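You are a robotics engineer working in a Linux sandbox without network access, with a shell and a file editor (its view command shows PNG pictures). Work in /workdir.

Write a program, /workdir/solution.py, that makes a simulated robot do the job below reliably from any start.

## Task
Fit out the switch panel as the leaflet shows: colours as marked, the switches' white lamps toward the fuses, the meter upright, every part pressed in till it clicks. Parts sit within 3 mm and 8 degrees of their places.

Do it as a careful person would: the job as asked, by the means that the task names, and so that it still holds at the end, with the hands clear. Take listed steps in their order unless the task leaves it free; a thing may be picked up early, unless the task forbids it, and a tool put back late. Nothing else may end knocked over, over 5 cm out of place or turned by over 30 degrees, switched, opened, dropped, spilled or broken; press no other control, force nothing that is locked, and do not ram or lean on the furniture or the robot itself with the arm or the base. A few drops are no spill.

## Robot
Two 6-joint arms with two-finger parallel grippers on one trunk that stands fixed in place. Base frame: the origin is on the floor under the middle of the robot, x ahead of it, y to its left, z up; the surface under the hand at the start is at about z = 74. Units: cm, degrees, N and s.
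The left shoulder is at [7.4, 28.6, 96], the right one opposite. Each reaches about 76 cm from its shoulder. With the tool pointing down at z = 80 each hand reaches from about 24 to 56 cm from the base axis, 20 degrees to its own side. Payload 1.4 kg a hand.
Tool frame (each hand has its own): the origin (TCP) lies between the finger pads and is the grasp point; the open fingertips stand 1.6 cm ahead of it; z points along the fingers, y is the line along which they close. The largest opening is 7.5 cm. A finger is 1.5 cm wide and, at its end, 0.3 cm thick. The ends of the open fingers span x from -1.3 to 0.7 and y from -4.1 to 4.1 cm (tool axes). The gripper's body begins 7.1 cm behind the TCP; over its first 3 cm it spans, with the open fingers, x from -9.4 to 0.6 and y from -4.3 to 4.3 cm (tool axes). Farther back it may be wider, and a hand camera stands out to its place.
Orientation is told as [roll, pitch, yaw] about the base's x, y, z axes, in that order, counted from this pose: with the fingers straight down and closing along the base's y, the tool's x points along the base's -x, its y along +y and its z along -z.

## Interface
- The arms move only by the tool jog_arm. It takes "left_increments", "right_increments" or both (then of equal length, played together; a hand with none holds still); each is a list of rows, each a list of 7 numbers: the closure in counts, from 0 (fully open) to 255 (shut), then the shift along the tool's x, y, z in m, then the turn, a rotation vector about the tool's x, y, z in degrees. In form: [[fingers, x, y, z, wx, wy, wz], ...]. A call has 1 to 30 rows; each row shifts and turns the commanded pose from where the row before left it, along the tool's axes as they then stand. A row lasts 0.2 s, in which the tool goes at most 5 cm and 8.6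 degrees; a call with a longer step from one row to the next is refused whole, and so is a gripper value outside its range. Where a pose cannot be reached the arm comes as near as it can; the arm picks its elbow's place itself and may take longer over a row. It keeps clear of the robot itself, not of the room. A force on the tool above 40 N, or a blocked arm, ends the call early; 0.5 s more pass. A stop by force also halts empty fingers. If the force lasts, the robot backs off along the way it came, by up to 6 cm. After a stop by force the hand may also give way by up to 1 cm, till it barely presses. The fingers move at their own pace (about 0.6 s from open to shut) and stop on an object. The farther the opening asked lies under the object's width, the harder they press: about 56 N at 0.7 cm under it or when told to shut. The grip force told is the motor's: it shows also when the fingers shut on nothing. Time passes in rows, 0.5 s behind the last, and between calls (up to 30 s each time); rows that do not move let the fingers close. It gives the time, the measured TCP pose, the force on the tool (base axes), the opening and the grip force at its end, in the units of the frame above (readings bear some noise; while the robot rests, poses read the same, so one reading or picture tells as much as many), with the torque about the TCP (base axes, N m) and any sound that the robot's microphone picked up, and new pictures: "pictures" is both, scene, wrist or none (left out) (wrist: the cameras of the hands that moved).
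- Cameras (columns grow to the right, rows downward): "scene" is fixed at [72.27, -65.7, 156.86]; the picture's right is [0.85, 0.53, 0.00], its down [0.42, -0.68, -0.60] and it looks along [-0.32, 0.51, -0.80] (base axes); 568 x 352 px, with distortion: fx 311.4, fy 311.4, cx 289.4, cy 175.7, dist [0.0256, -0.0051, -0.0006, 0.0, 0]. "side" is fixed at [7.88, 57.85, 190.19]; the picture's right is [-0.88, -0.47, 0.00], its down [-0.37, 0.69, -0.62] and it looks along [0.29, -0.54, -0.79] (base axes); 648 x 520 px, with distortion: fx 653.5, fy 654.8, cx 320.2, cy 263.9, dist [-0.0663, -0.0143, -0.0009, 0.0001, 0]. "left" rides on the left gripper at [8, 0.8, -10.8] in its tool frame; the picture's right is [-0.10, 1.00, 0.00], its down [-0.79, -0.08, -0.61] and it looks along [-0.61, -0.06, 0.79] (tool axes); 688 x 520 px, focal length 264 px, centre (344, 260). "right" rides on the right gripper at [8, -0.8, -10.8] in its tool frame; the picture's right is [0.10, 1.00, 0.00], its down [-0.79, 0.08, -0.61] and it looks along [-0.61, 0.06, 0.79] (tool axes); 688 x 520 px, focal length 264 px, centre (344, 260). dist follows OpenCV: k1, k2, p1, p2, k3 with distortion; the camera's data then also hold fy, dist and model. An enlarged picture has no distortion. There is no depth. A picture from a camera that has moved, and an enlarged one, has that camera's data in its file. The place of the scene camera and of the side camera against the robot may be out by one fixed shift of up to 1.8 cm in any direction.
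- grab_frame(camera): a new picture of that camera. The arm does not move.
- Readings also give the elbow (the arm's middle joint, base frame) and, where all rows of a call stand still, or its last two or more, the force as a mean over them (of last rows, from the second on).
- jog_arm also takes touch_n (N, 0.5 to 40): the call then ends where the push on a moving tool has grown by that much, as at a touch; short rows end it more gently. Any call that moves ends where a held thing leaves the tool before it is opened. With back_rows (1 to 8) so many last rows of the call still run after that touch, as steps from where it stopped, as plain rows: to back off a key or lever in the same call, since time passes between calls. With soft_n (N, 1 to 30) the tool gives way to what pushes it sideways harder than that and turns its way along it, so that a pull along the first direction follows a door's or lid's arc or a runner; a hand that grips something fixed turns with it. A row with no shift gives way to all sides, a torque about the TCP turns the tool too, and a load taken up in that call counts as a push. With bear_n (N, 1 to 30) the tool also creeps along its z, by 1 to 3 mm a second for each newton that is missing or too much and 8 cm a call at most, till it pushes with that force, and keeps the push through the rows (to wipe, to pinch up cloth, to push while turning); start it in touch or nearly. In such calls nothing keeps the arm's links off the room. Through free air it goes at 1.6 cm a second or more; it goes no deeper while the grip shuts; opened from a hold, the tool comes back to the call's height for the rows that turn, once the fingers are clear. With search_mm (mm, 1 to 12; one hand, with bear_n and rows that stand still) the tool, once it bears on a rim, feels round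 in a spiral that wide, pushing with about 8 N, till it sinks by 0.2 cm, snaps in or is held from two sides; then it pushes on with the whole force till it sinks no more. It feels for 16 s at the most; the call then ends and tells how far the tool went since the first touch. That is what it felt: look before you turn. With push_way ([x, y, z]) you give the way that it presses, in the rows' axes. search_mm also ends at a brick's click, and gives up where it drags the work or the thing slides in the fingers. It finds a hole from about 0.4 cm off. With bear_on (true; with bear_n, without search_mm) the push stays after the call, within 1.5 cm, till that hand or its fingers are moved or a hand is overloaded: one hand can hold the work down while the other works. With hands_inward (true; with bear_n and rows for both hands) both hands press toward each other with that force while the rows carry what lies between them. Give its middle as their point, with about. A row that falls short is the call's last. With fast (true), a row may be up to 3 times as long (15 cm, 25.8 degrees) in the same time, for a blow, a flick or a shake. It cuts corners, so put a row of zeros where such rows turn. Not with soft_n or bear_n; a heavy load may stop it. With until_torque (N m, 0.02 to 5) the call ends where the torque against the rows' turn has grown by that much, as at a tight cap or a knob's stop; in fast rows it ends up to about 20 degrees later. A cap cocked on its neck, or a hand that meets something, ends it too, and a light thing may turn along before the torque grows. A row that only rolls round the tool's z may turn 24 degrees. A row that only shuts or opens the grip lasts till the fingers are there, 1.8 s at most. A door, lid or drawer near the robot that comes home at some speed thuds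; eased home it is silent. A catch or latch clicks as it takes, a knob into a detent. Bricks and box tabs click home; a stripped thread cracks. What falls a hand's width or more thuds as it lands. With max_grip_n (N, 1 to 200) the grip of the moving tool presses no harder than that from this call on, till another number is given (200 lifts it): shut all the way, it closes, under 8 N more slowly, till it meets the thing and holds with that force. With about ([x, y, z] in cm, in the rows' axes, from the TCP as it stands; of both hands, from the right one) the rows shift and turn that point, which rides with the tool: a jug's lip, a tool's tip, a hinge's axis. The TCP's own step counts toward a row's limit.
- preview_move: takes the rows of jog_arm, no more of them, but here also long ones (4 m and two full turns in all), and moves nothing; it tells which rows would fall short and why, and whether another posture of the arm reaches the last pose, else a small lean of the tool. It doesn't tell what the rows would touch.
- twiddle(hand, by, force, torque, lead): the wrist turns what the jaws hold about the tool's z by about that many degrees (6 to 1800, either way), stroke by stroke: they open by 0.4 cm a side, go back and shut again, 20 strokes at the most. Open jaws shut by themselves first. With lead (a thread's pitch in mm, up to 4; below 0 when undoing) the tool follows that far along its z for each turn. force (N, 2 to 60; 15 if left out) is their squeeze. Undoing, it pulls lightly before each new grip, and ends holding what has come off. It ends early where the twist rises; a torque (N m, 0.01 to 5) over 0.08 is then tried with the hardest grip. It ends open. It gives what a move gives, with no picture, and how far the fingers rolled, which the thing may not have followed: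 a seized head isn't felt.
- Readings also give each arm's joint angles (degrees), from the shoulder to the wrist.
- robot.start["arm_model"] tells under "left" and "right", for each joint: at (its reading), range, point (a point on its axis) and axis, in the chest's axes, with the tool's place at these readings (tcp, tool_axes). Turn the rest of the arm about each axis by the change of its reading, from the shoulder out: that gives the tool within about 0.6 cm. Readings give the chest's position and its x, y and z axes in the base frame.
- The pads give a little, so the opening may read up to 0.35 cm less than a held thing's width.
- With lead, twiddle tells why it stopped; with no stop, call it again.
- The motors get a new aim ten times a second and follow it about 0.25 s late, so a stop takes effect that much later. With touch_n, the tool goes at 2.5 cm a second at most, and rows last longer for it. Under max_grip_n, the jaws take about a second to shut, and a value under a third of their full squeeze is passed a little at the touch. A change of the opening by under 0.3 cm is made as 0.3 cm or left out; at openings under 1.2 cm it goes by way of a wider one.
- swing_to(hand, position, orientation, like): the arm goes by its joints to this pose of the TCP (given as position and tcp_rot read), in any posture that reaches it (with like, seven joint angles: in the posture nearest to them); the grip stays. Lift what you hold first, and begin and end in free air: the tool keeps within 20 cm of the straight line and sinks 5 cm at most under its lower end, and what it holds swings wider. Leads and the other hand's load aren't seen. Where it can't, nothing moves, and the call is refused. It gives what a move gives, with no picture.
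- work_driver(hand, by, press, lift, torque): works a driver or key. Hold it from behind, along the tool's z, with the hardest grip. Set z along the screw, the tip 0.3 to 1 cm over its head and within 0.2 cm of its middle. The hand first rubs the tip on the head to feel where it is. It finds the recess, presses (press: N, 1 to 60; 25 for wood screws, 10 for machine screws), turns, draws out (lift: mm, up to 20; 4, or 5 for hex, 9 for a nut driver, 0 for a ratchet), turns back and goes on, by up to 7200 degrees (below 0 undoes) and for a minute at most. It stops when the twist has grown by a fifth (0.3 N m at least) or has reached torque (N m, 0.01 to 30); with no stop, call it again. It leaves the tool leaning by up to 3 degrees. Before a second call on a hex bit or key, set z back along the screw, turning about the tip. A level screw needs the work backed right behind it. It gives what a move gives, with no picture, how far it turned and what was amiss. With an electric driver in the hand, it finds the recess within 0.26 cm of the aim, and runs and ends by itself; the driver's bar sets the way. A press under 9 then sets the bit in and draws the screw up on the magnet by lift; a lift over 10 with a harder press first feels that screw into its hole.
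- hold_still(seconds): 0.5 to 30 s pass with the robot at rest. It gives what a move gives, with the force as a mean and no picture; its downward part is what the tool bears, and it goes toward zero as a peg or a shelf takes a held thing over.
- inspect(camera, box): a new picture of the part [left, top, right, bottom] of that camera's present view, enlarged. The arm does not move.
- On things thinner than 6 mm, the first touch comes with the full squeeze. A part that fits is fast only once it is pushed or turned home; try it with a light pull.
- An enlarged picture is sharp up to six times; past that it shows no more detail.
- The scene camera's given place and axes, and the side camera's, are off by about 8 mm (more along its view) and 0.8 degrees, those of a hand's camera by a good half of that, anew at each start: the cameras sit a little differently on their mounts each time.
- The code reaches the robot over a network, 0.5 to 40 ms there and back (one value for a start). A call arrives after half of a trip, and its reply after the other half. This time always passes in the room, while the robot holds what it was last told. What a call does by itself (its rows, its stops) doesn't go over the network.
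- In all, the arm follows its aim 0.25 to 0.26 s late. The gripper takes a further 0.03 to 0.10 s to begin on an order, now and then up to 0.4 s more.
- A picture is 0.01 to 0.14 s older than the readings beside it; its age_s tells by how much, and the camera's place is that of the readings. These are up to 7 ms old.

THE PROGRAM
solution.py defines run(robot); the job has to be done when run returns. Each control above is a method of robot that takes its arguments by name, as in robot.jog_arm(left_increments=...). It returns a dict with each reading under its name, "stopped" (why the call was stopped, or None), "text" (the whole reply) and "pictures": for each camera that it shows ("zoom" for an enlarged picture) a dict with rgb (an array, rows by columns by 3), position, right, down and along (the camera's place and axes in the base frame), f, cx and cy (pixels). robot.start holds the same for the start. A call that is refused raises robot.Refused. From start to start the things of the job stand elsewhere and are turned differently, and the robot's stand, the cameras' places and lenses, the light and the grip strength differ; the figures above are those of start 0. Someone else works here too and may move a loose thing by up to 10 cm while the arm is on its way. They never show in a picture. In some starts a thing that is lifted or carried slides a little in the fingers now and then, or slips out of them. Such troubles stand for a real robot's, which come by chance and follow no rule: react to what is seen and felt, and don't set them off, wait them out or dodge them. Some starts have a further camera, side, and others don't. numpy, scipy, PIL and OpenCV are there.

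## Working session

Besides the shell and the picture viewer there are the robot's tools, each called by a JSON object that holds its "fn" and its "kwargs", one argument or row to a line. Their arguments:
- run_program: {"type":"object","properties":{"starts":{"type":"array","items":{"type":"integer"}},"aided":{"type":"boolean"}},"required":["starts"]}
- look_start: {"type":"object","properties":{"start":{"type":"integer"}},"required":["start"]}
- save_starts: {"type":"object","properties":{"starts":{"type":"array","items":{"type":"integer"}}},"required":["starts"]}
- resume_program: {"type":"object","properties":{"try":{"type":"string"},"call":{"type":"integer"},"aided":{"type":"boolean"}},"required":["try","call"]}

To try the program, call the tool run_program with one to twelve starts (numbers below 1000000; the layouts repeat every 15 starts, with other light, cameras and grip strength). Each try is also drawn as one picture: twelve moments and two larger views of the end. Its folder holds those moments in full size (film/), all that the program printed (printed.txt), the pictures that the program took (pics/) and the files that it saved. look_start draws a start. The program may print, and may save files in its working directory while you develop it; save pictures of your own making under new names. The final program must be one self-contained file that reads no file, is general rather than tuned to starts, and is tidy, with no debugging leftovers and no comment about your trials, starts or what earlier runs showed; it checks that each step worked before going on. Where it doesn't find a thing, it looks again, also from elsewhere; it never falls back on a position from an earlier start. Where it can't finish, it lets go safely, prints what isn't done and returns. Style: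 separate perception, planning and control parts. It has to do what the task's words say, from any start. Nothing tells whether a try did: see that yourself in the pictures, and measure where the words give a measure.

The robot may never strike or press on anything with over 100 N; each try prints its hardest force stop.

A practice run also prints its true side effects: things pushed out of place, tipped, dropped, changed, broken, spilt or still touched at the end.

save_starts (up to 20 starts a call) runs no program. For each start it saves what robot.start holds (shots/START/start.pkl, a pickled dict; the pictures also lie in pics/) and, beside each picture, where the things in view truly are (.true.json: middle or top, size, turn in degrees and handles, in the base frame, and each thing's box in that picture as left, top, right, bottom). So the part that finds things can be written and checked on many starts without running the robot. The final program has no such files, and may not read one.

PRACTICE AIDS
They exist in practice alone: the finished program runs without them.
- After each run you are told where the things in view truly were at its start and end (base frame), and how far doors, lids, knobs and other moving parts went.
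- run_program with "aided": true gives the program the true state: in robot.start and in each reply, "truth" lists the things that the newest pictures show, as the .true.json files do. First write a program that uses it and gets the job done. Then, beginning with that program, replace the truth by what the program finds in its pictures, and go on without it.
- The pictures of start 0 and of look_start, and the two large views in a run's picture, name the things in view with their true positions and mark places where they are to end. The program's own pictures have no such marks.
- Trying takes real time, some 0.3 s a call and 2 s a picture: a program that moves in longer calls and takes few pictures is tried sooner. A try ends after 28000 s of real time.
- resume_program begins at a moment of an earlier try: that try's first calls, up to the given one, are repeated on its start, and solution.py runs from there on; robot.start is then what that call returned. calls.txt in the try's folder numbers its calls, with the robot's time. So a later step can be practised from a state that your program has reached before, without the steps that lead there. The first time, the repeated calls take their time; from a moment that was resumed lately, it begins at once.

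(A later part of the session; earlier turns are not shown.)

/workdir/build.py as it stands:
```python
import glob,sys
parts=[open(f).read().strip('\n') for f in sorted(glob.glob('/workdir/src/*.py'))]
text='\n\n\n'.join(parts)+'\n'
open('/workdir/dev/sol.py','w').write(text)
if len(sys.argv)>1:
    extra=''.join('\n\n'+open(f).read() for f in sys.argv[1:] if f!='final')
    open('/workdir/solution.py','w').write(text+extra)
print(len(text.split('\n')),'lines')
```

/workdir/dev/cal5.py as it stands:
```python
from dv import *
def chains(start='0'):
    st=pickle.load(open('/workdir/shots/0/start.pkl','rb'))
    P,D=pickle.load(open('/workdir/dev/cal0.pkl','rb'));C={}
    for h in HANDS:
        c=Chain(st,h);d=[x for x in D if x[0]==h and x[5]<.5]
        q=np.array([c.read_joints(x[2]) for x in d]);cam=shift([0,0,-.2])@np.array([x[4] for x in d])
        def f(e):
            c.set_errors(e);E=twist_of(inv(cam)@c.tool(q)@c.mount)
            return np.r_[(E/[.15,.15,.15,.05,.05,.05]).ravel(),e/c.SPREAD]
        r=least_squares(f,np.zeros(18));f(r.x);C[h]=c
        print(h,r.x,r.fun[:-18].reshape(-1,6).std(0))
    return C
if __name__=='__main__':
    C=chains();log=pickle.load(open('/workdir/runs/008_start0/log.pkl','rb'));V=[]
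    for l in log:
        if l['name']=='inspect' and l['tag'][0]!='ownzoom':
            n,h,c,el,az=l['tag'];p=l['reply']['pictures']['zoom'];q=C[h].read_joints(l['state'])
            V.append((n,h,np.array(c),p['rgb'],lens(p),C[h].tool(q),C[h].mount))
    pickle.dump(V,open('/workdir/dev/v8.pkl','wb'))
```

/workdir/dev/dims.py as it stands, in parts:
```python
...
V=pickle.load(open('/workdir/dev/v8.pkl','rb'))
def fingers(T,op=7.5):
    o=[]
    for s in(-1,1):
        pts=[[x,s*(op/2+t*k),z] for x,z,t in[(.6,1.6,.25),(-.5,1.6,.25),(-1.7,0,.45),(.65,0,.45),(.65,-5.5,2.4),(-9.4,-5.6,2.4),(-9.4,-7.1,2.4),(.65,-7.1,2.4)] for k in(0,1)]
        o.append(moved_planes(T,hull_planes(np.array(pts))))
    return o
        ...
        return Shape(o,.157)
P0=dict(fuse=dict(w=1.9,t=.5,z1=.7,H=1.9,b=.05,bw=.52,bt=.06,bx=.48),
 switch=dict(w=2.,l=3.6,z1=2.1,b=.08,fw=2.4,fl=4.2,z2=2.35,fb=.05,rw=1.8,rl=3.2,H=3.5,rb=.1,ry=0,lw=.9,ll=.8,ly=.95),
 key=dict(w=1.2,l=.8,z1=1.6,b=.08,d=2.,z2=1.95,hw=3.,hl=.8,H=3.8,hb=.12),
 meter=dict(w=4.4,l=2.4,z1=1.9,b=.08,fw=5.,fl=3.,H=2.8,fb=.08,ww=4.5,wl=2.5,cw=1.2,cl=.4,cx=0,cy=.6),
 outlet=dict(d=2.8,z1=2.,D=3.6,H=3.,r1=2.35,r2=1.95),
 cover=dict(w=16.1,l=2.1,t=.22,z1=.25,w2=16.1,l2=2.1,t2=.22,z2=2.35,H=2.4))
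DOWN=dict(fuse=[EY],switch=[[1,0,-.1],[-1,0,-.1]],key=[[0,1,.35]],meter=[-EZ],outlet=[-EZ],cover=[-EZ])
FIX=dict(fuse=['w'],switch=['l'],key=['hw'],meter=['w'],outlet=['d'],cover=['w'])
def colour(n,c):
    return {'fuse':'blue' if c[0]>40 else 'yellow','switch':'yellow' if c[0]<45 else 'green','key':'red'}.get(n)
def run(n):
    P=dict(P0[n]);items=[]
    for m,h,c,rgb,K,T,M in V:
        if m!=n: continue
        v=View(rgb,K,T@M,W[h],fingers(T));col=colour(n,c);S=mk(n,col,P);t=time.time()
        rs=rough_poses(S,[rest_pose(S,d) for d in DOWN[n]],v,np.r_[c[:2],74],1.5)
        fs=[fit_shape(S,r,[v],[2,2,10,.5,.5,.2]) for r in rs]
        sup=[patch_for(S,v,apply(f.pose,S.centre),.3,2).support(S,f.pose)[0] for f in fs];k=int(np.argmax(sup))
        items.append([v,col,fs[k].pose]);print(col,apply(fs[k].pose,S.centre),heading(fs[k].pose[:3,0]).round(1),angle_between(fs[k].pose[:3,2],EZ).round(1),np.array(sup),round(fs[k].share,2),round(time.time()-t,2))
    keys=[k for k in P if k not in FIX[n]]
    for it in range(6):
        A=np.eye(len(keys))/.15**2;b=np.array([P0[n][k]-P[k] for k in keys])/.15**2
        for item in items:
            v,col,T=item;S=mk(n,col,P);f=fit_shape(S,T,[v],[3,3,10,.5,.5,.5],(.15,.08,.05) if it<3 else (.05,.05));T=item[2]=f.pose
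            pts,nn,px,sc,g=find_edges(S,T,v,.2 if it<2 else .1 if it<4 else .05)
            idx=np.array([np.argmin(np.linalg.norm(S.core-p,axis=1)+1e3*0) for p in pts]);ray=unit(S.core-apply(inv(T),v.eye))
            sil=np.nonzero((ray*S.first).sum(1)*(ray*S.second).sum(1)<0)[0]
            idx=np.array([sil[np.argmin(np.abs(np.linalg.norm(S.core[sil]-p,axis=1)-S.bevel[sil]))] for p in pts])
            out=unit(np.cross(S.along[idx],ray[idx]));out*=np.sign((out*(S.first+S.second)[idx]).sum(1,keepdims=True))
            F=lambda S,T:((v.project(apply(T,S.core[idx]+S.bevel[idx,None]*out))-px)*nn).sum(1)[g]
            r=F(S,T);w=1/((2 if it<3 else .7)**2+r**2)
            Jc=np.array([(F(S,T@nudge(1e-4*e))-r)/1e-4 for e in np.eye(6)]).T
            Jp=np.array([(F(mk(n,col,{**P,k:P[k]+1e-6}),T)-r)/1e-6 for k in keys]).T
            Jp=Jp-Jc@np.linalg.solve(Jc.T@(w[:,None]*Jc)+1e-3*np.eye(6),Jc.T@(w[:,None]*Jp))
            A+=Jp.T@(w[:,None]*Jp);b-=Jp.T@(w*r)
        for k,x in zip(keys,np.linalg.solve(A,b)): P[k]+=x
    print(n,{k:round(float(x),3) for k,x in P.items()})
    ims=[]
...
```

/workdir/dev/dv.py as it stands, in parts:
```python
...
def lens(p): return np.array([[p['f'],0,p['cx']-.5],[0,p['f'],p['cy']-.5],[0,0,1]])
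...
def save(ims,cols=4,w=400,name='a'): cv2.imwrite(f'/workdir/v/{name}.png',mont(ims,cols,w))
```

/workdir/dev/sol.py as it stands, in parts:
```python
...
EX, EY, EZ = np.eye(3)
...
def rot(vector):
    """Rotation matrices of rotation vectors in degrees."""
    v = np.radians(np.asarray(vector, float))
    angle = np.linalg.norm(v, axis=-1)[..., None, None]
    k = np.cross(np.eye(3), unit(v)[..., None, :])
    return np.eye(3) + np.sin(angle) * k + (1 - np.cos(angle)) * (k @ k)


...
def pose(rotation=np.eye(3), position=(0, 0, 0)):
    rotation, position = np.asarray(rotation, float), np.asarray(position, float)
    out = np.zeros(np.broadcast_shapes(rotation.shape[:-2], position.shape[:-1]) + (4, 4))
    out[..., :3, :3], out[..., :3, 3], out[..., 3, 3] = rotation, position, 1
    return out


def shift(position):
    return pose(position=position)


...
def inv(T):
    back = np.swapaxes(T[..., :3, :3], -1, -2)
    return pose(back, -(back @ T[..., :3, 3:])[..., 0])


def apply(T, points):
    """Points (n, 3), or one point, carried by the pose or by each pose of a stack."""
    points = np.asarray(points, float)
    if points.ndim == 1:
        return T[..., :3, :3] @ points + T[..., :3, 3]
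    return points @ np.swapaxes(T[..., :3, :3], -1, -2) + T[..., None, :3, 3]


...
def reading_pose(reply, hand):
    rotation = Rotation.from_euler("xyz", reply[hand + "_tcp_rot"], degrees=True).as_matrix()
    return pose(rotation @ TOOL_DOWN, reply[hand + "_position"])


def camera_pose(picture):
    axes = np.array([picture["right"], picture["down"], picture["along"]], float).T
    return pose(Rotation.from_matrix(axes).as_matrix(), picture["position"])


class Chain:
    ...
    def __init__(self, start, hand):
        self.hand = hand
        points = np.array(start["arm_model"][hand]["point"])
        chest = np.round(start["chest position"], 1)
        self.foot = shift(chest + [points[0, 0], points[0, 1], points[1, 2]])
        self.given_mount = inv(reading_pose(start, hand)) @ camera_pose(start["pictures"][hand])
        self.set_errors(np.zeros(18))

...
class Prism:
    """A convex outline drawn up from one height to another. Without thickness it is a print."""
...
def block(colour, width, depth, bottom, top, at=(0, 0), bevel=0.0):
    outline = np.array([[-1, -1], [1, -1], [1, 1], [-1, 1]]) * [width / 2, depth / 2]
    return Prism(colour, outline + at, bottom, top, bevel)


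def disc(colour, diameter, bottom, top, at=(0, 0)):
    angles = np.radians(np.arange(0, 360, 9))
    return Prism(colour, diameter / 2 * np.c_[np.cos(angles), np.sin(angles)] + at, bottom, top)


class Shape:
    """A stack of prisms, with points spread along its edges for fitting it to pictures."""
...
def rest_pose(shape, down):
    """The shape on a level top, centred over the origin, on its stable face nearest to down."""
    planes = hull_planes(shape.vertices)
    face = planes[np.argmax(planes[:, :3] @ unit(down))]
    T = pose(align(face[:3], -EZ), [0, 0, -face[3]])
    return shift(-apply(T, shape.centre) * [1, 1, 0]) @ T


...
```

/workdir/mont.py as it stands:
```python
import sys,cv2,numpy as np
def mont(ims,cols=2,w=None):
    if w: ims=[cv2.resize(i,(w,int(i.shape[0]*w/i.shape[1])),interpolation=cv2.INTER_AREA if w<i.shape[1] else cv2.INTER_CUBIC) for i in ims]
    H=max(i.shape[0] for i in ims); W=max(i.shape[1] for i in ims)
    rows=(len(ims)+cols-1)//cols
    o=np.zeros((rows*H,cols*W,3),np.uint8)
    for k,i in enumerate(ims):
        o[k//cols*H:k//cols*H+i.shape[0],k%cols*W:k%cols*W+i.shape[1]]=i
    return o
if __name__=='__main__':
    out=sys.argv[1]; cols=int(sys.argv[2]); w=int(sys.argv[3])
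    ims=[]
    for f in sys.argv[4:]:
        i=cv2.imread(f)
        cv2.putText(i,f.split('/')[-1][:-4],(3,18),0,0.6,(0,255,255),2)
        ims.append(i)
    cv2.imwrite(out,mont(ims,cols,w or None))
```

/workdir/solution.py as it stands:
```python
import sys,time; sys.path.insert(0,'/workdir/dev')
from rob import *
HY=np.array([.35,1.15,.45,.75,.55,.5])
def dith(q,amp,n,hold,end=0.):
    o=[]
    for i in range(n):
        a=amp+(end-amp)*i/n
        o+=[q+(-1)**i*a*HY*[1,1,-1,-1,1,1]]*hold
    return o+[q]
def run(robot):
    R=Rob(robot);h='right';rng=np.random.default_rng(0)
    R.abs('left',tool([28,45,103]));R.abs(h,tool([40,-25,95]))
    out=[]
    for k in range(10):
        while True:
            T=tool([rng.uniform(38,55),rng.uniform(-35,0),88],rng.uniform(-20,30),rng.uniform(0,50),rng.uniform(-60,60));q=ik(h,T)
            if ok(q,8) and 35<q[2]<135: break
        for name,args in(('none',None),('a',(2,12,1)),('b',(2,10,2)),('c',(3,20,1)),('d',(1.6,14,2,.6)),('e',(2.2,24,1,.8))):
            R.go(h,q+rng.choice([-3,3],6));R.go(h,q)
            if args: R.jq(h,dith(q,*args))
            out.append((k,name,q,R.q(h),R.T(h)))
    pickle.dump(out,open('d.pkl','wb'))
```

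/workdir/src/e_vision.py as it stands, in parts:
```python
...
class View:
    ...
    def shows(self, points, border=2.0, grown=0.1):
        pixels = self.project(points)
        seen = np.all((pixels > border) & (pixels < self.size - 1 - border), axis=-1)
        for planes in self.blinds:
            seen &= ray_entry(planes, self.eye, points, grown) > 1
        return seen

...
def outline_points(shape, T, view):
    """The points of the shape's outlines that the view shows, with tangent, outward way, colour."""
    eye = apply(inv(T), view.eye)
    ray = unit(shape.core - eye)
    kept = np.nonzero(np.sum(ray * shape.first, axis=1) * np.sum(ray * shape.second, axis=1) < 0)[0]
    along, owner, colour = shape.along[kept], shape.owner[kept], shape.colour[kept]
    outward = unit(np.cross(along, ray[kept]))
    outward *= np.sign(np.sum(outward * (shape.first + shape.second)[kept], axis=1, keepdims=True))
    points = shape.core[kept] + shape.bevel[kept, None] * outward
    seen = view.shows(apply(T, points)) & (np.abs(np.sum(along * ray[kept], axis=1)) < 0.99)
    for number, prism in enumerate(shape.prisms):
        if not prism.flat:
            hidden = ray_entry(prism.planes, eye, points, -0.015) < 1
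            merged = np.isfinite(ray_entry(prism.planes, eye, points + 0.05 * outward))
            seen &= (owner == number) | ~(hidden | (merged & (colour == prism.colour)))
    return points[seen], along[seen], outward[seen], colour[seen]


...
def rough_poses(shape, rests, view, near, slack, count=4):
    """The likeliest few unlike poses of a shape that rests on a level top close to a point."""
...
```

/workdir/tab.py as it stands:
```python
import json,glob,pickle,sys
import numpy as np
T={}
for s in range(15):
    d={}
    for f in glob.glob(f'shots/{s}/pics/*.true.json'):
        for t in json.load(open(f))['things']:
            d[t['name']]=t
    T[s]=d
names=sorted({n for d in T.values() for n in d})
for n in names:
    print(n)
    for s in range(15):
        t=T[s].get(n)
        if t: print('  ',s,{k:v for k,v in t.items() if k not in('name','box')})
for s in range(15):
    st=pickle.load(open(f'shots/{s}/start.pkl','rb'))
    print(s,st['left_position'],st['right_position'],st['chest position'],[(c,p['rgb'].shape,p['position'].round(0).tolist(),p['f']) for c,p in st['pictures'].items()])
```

View /workdir/v/a.png

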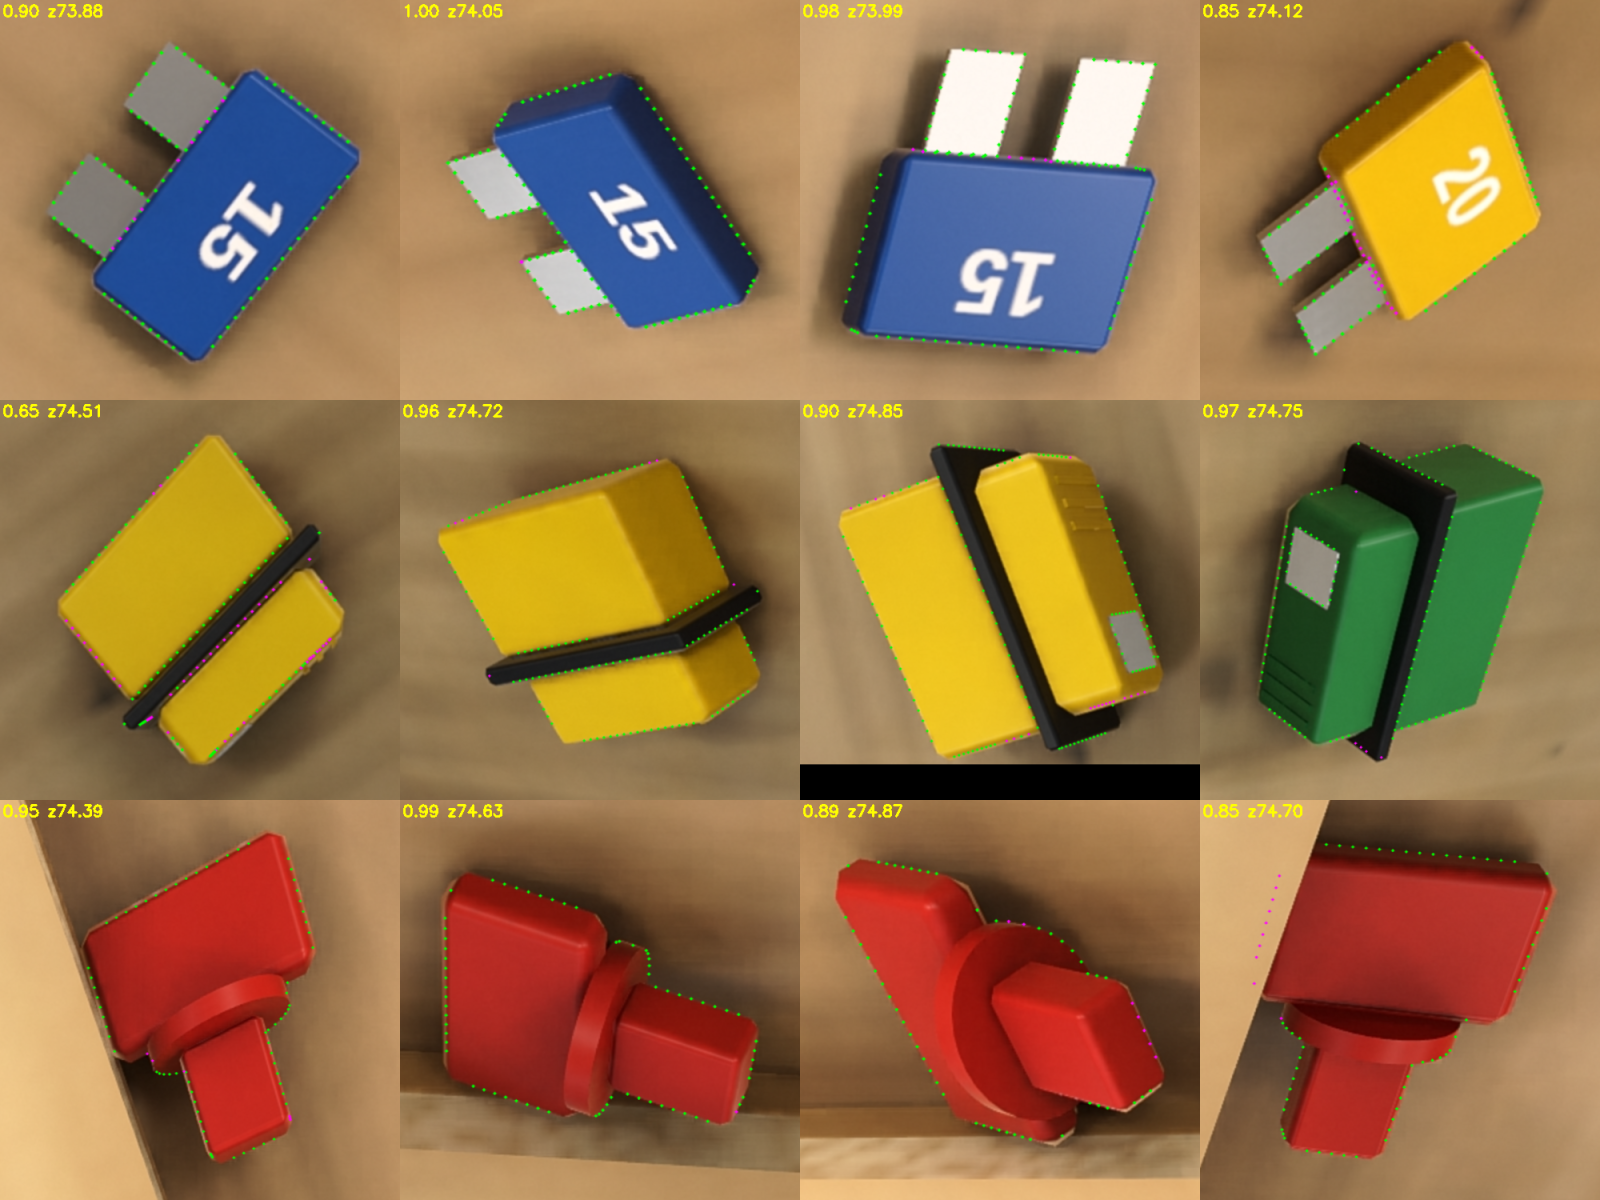

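```bash
cd /workdir && python3 - <<'E'
import re
s=open('src/e_vision.py').read()
old=s[s.index("    outward *= np.sign("):s.index("    seen = view.shows(apply(T, points)) &")]
new='''    first, second = shape.first[kept], shape.second[kept]
    outward *= np.sign(np.sum(outward * (first + second), axis=1, keepdims=True))
    face = np.where(np.sum(outward * (first - second), axis=1, keepdims=True) > 0, first, second)
    points = shape.core[kept] + shape.bevel[kept, None] * face
'''
s=s.replace(old,new);open('src/e_vision.py','w').write(s)
s=open('dev/dims.py').read()
s=s.replace("            F=lambda S,T:","            out=np.where((out*(S.first-S.second)[idx]).sum(1,keepdims=True)>0,S.first[idx],S.second[idx])\n            F=lambda S,T:")
s=s.replace("print(col,apply","V_ and print(col,apply").replace("def run(n):","V_=False\ndef run(n):")
s=s.replace("P0=dict(fuse","""    if n=='panel':
        cs=['yellow','blue','green','red'];fs=['orange','red','blue','yellow']
        a=np.radians(np.arange(0,91,30));ol=np.concatenate([np.c_[np.cos(a+k*np.pi/2),np.sin(a+k*np.pi/2)]*P.r+np.array(sg)*[P.W/2-P.r,P.L/2-P.r] for k,sg in enumerate([(1,1),(-1,1),(-1,-1),(1,-1)])])
        o=[Prism('plate',ol,-P.H,0),block('black',P.rw,P.rl,0,P.rh,(P.rx,P.ry),P.rb)]
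        for i in range(4):
            o+=[block('hole',P.sw,P.sl,0,0,(P.sx+P.pitch*i,P.sy)),block(cs[i],P.bw,P.bl,P.dz,P.dz,(P.bx+P.pitch*i,P.by)),block(fs[i],P.qw,P.qw,P.dz,P.dz,(P.qx+P.pitch*i,P.qy)),block('hole',P.fw,P.fl,P.rh,P.rh,(P.fx+P.pitch*i,P.fy))]
        o+=[block('hole',P.kw,P.kl,0,0,(P.kx,P.ky)),block('hole',P.mw,P.ml,0,0,(P.mx,P.my)),disc('hole',P.od,0,0,(P.ox,P.oy))]
        return Shape(o,.2537)
P0=dict(panel=dict(r=.6,W=27.,L=13.6,H=3.8,rw=15.6,rl=1.5,rh=.95,rx=-4.5,ry=4.,rb=.02,sw=2.06,sl=3.66,sx=-10.5,sy=-2.,pitch=4.,bw=2.4,bl=.4,dz=.005,bx=-10.5,by=-4.6,qw=.8,qx=-11.4,qy=2.,fw=1.96,fl=.56,fx=-10.5,fy=4.,kw=1.26,kl=.86,kx=5.8,ky=-2.,mw=4.46,ml=2.46,mx=8.8,my=3.6,od=2.86,ox=10.6,oy=-2.),fuse""")
s=s.replace("DOWN=dict(","DOWN=dict(panel=[-EZ],").replace("FIX=dict(","FIX=dict(panel=['pitch'],")
s=s.replace("def fingers","""if 'panel' in sys.argv:
    log=pickle.load(open('/workdir/runs/005_start0/log.pkl','rb'));Z=[l for l in log if l['name']=='inspect'];D=pickle.load(open('/workdir/dev/cal0.pkl','rb'))[1]
    for l,d in list(zip(Z,D))[::2]:
        p=l['reply']['pictures']['zoom'];h=l['tag'][0];M=inv(reading_pose(l['state'],h))@camera_pose(p)
        if d[5]<.5: V.append(('panel',h,np.array([48.5,-10,0]),p['rgb'],lens(p),shift([0,0,-.2])@d[4]@inv(M),M))
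def fingers""")
s=s.replace("        rs=rough_poses(S,[rest_pose(S,d) for d in DOWN[n]],v,np.r_[c[:2],74],1.5)","        rs=rough_poses(S,[rest_pose(S,d) for d in DOWN[n]],v,np.r_[c[:2],74],1.5) if n!='panel' else [pose(rot([0,0,-90]),[48.5,-10,77.8])]")
s=s.replace("b=.05,bw=.52,bt=.06","b=.06,bw=.52,bt=.02").replace("z1=2.1,b=.08,fw=2.4,fl=4.2,z2=2.35,fb=.05,rw=1.8,rl=3.2,H=3.5,rb=.1,ry=0,lw=.9","z1=2.,b=.1,fw=2.4,fl=4.2,z2=2.3,fb=.08,rw=1.9,rl=3.4,H=3.5,rb=.2,ry=0,lw=1.15").replace("z2=1.95,hw=3.,hl=.8,H=3.8,hb=.12","z2=1.9,hw=3.,hl=.7,H=3.8,hb=.18")
open('dev/dims.py','w').write(s)
E
python3 build.py; python3 tab.py 2>/dev/null | grep -A3 -E "^(switch panel|leaflet|.*leaflet)"; python3 dev/dims.py fuse switch key > v/o1.txt & python3 dev/dims.py meter outlet cover panel; wait; cat v/o1.txt; ls -t v
```

```text
608 lines
panel leaflet
   1 {'centre': [78.5, -11.2, 87.3], 'size': [42.0, 19.3, 26.5], 'yaw': -92.0, 'tilt': 0, 'foot_top_z': [74.0, 100.5]}
red panel fuse
   0 {'centre': [66.6, -45.4, 74.2], 'size': [1.9, 0.5, 1.9], 'yaw': 127.0, 'tilt': 90, 'foot_top_z': [74.0, 74.5]}
--
switch panel
   0 {'centre': [48.5, -10.0, 76.4], 'size': [27.0, 13.6, 4.8], 'yaw': -90.0, 'tilt': 0, 'foot_top_z': [74.0, 78.7]}
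   1 {'centre': [48.5, -10.0, 76.4], 'size': [27.0, 13.6, 4.8], 'yaw': -90.0, 'tilt': 0, 'foot_top_z': [74.0, 78.7]}
   2 {'centre': [48.5, -15.0, 76.4], 'size': [27.0, 13.6, 4.8], 'yaw': -90.0, 'tilt': 0, 'foot_top_z': [74.0, 78.7]}
meter {'w': 4.4, 'l': 2.362, 'z1': 1.776, 'b': 0.098, 'fw': 5.022, 'fl': 3.006, 'H': 2.833, 'fb': 0.131, 'ww': 4.469, 'wl': 2.446, 'cw': 1.245, 'cl': 0.45, 'cx': -0.005, 'cy': 0.649}
outlet {'d': 2.8, 'z1': 1.84, 'D': 3.617, 'H': 2.896, 'r1': 2.401, 'r2': 1.95}
fuse {'w': 1.9, 't': 0.496, 'z1': 0.67, 'H': 1.911, 'b': 0.066, 'bw': 0.535, 'bt': 0.008, 'bx': 0.475}
switch {'w': 2.015, 'l': 3.6, 'z1': 1.944, 'b': 0.118, 'fw': 2.416, 'fl': 4.209, 'z2': 2.323, 'fb': 0.124, 'rw': 1.961, 'rl': 3.399, 'H': 3.515, 'rb': 0.202, 'ry': 0.003, 'lw': 1.175, 'll': 0.832, 'ly': 0.956}
key {'w': 1.18, 'l': 0.779, 'z1': 1.609, 'b': 0.081, 'd': 2.027, 'z2': 1.933, 'hw': 3.0, 'hl': 0.648, 'H': 3.831, 'hb': 0.166}
a.png
o1.txt
b.png
all_right.png
all_scene.pngTraceback (most recent call last):
  File "/workdir/dev/dims.py", line 80, in <module>
    for n in sys.argv[1:]: o=run(n);ims+=o[::max(1,len(o)//4)][:4]
                             ~~~^^^
  File "/workdir/dev/dims.py", line 64, in run
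    out=unit(np.cross(S.along[idx],ray[idx]));out*=np.sign((out*(S.first+S.second)[idx]).sum(1,keepdims=True))
                      ~~~~~~~^^^^^
IndexError: arrays used as indices must be of integer (or boolean) type
```

View /workdir/v/a.png

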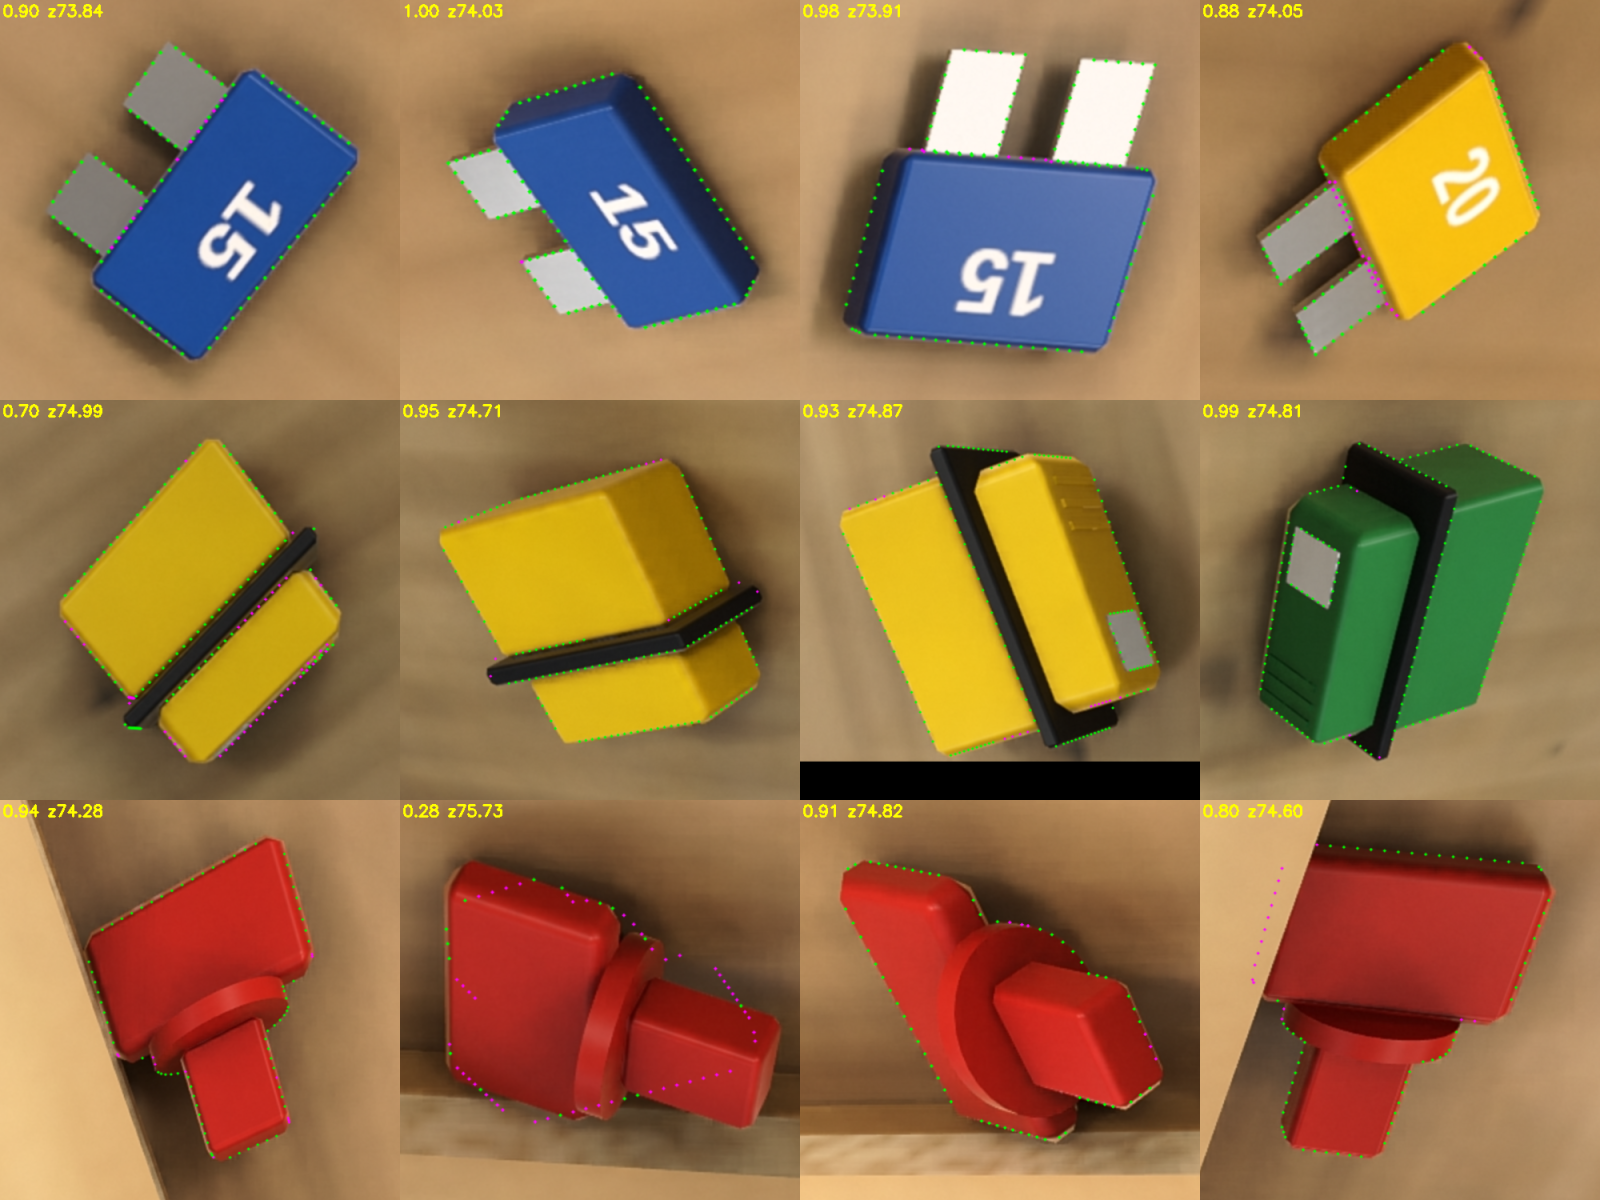

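```bash
cd /workdir && python3 - <<'E'
import sys;sys.path.insert(0,'dev')
from dv import *
V=pickle.load(open('/workdir/dev/v8.pkl','rb'))
ims=[v[3][:,:,::-1].copy() for v in V if v[0]=='cover'][1:5]+[v[3][:,:,::-1].copy() for v in V if v[0]=='block'][:4:3]
save(ims,2,688,'b')
E
python3 dev/dims.py panel
```

```text
panel {'r': 0.569, 'W': 26.983, 'L': 13.576, 'H': 3.617, 'rw': 15.399, 'rl': 1.407, 'rh': 0.954, 'rx': -4.498, 'ry': 4.001, 'rb': 0.009, 'sw': 2.044, 'sl': 3.643, 'sx': -10.498, 'sy': -1.997, 'pitch': 4.0, 'bw': 2.439, 'bl': 0.435, 'dz': 0.02, 'bx': -10.497, 'by': -4.596, 'qw': 0.848, 'qx': -11.398, 'qy': 2.0, 'fw': 1.942, 'fl': 0.537, 'fx': -10.498, 'fy': 4.0, 'kw': 1.246, 'kl': 0.844, 'kx': 5.802, 'ky': -1.997, 'mw': 4.45, 'ml': 2.445, 'mx': 8.802, 'my': 3.6, 'od': 2.842, 'ox': 10.601, 'oy': -1.997}
```

View /workdir/v/b.png

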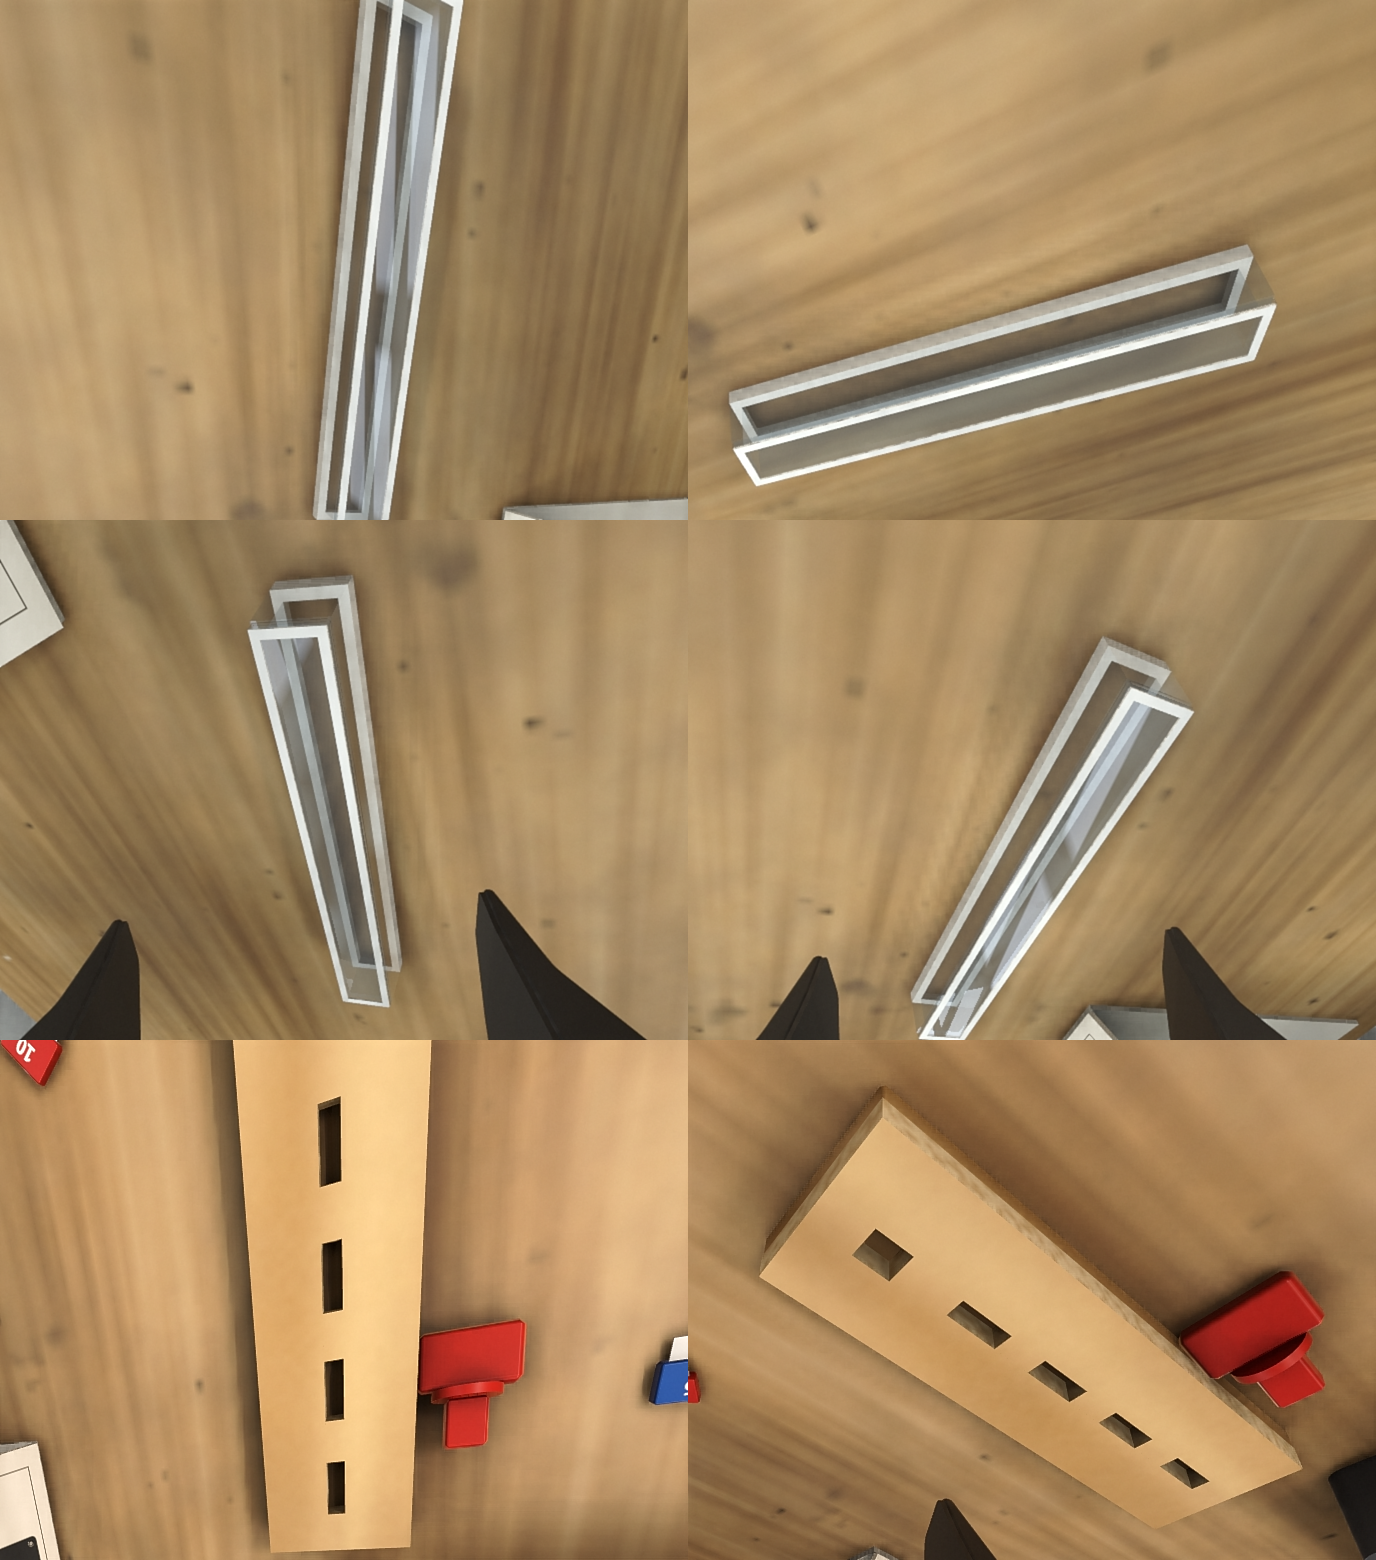

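```bash
cd /workdir && python3 - <<'E'
s=open('dev/cal5.py').read()
s=s.replace("r=least_squares(f,np.zeros(18))","r=least_squares(f,np.zeros(18),loss='cauchy',f_scale=2)").replace("r.fun[:-18].reshape(-1,6).std(0)","np.median(np.abs(r.fun[:-18].reshape(-1,6)),0)").replace("shift([0,0,-.2])@","")
open('dev/cal5.py','w').write(s)
s=open('dev/dims.py').read()
s=s.replace("        items.append([v,col,fs[k].pose]);","        if fs[k].share>.35 and sup[k]>.1: items.append([v,col,fs[k].pose])\n        ").replace("V_=False","V_=True")
s=s.replace("    if n=='panel':\n","""    if n=='block':
        return Shape([block('timber',P.w,P.l,0,P.H)]+[block('hole',P.sw,P.sl,P.H,P.H,(P.sx+P.p*i,0)) for i in range(4)]+[block('hole',P.kw,P.kl,P.H,P.H,(P.kx,0))],.2537)
    if n=='panel':\n""").replace("P0=dict(panel","P0=dict(block=dict(w=19.,l=5.,H=1.7,sw=2.,sl=.6,sx=-7.,p=3.3,kw=1.3,kl=.9,kx=6.8),panel").replace("DOWN=dict(","DOWN=dict(block=[-EZ],").replace("FIX=dict(","FIX=dict(block=['w','H'],")
s=s.replace("if n!='panel' else","if n not in('panel','block') else [pose(rot([0,0,-90]),[57.5,-36.2,74]),pose(rot([0,0,90]),[57.5,-36.2,74])] if n=='block' else").replace("and sup[k]>.1","and (sup[k]>.1 or n=='block')")
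s=s.replace("cover=dict(w=16.1,l=2.1,t=.22,z1=.25,w2=16.1,l2=2.1,t2=.22,z2=2.35,H=2.4)","cover=dict(w=16.06,l=2.06,t=.3,z1=.25,w2=16.06,l2=2.06,t2=.3,z2=2.35,H=2.4)")
open('dev/dims.py','w').write(s)
E
python3 dev/cal5.py; python3 dev/dims.py cover block outlet
```

```text
left [ 0.34 -1.23 -0.26  1.57 -0.1  -0.27 -0.07  0.53  0.1   3.67 -0.38  0.19 -0.1   0.07  0.13 -0.12 -0.33  0.21] [0.53 0.95 0.57 0.89 0.66 1.15]
right [-0.   -0.51 -0.19  0.33 -0.26 -0.08 -0.05 -0.07 -0.22  0.98 -0.9   1.04  0.42 -0.04  0.22 -0.32 -0.18  0.68] [0.63 0.66 0.34 0.9  0.73 0.62]
None [65.9  18.08 75.78] 82.6 3.2 [ 0.66  0.66 -1.   -1.  ] 0.82 0.31
None [66.12 18.31 75.35] 82.4 2.7 [ 0.36  0.36 -1.67 -1.67] 0.64 0.32
None [65.8  18.18 75.51] 83.2 1.3 [0.27 0.27 0.   0.  ] 0.58 0.3
None [66.   18.25 75.17] 83.1 3.6 [0.43 0.43 0.   0.  ] 0.73 0.32
None [65.97 17.96 75.36] 81.5 2.5 [0.43 0.43 0.   0.  ] 0.64 0.31
None [100.46  16.23  75.2 ] 56.0 0.0 [  0.   0. -27. -27.] 0.0 0.28
cover {'w': 16.06, 'l': 2.176, 't': 0.282, 'z1': 0.43, 'w2': 15.989, 'l2': 2.028, 't2': 0.276, 'z2': 2.318, 'H': 2.337}
None [ 57.58 -36.23  75.06] -89.8 0.3 [0.81 0.8 ] 0.86 0.1
None [ 57.64 -36.47  75.01] -90.1 0.2 [0.69 0.68] 0.76 0.1
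None [ 57.58 -36.49  75.  ] -90.1 0.1 [0.56 0.55] 0.68 0.1
None [ 57.64 -36.17  74.84] 89.8 0.6 [0.68 0.68] 0.62 0.1
None [ 57.69 -36.52  74.84] 90.2 0.4 [0.69 0.69] 0.6 0.1
None [ 57.61 -36.48  75.01] -89.8 0.0 [0.44 0.44] 0.66 0.1
None [ 57.36 -36.57  74.72] -89.8 2.3 [0.82 0.8 ] 0.75 0.1
block {'w': 19.0, 'l': 4.997, 'H': 1.7, 'sw': 2.0, 'sl': 0.599, 'sx': -7.002, 'p': 3.5, 'kw': 1.676, 'kl': 0.911, 'kx': 7.019}
None [ 46.97 -46.17  75.56] 12.0 0.0 [0.81 0.81 0.81 0.81] 1.0 0.12
None [ 46.92 -46.35  75.61] -1.5 1.0 [0.73 0.73 0.73 0.73] 0.97 0.12
None [ 47.02 -46.42  75.58] 10.2 1.4 [0.81 0.81 0.81 0.81] 0.88 0.12
None [ 46.95 -46.23  75.54] -1.7 1.2 [0.87 0.87 0.87 0.87] 0.89 0.12
None [ 47.08 -46.33  75.63] 14.7 1.3 [0.71 0.71 0.71 0.71] 0.89 0.12
None [ 47.39 -46.16  75.44] 3.4 0.5 [0.7 0.7 0.7 0.7] 0.68 0.12
None [ 46.89 -45.96  75.55] 23.6 1.1 [0.48 0.48 0.48 0.48] 0.91 0.12
None [ 46.87 -46.4   75.56] -0.4 1.2 [0.61 0.61 0.61 0.61] 0.92 0.12
None [ 46.86 -46.14  75.6 ] -2.7 0.8 [-0.23 -0.23 -0.23 -0.23] 1.0 0.12
outlet {'d': 2.8, 'z1': 1.839, 'D': 3.615, 'H': 2.896, 'r1': 2.401, 'r2': 1.95}
```

View /workdir/v/a.png

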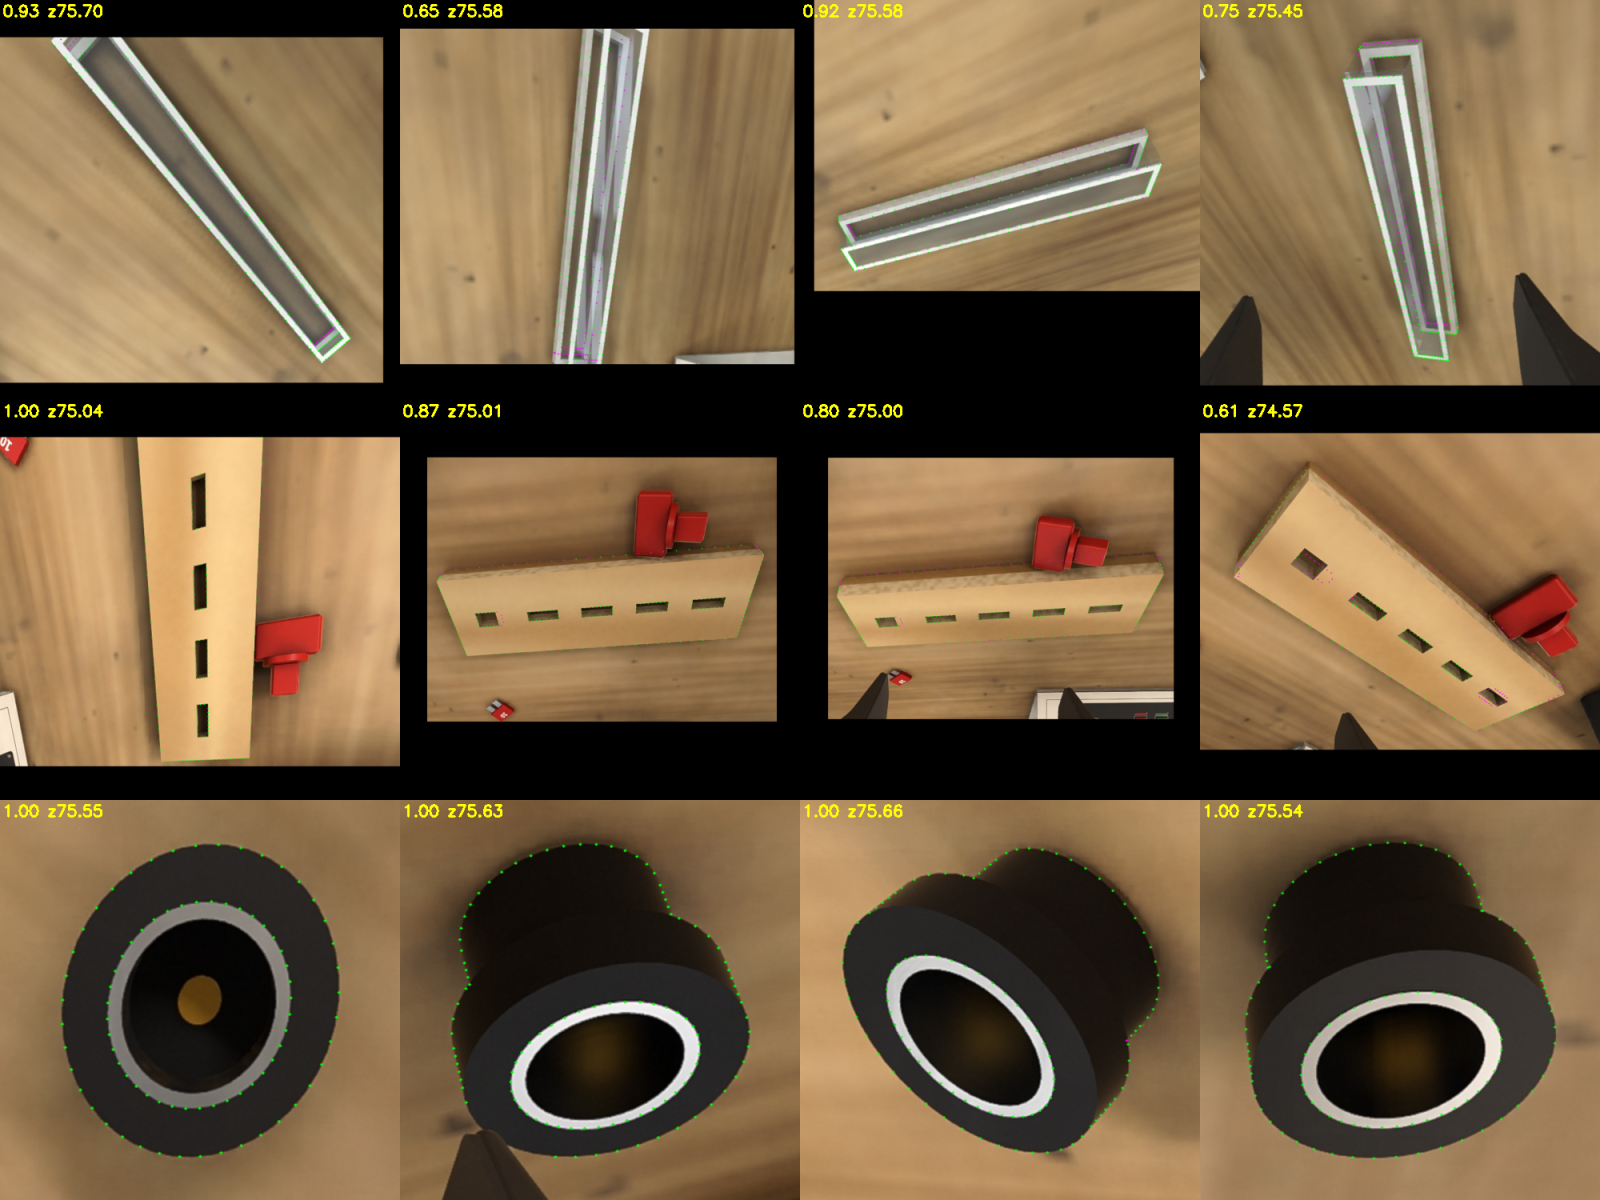

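```bash
cd /workdir && python3 - <<'E'
import sys;sys.path.insert(0,'dev')
from dv import *
st=pickle.load(open('shots/0/start.pkl','rb'));ims=[]
print(st['chest position'],st['arm_model']['right']['point'])
for cam in('side','scene'):
    p=st['pictures'][cam];im=cv2.resize(p['rgb'][:,:,::-1],None,fx=2,fy=2,interpolation=cv2.INTER_CUBIC)
    C=inv(camera_pose(p));K=lens(p)
    def pr(X): return (cv2.projectPoints(apply(C,np.array(X,float).reshape(-1,3)),np.zeros(3),np.zeros(3),K,np.array(p['dist']))[0][:,0]*2+.5).astype(int)
    for x in range(-10,31,10):
        for y in range(-50,51,10):
            u=pr([x,y,74])[0];cv2.circle(im,tuple(u),3,(0,0,255),-1)
            if y%20==0: cv2.putText(im,f'{x},{y}',tuple(u+4),0,.45,(0,255,255),1)
    ims.append(im)
print([i.shape for i in ims])
cv2.imwrite('v/a.png',np.concatenate([ims[0][200:1040,300:1296],cv2.resize(ims[1][:500,:800],(996,622))]))
E
```

```text
[-0.02, -0.01, 96.0] [[6.0, -30.0, -4.09], [8.0, -29.91, 0.0], [8.0, -29.91, 0.0], [11.3, -29.76, 26.19], [36.46, -28.61, 27.61], [40.5, -28.43, 20.26], [36.59, -28.57, 16.68]]
[(1040, 1296, 3), (704, 1136, 3)]
```

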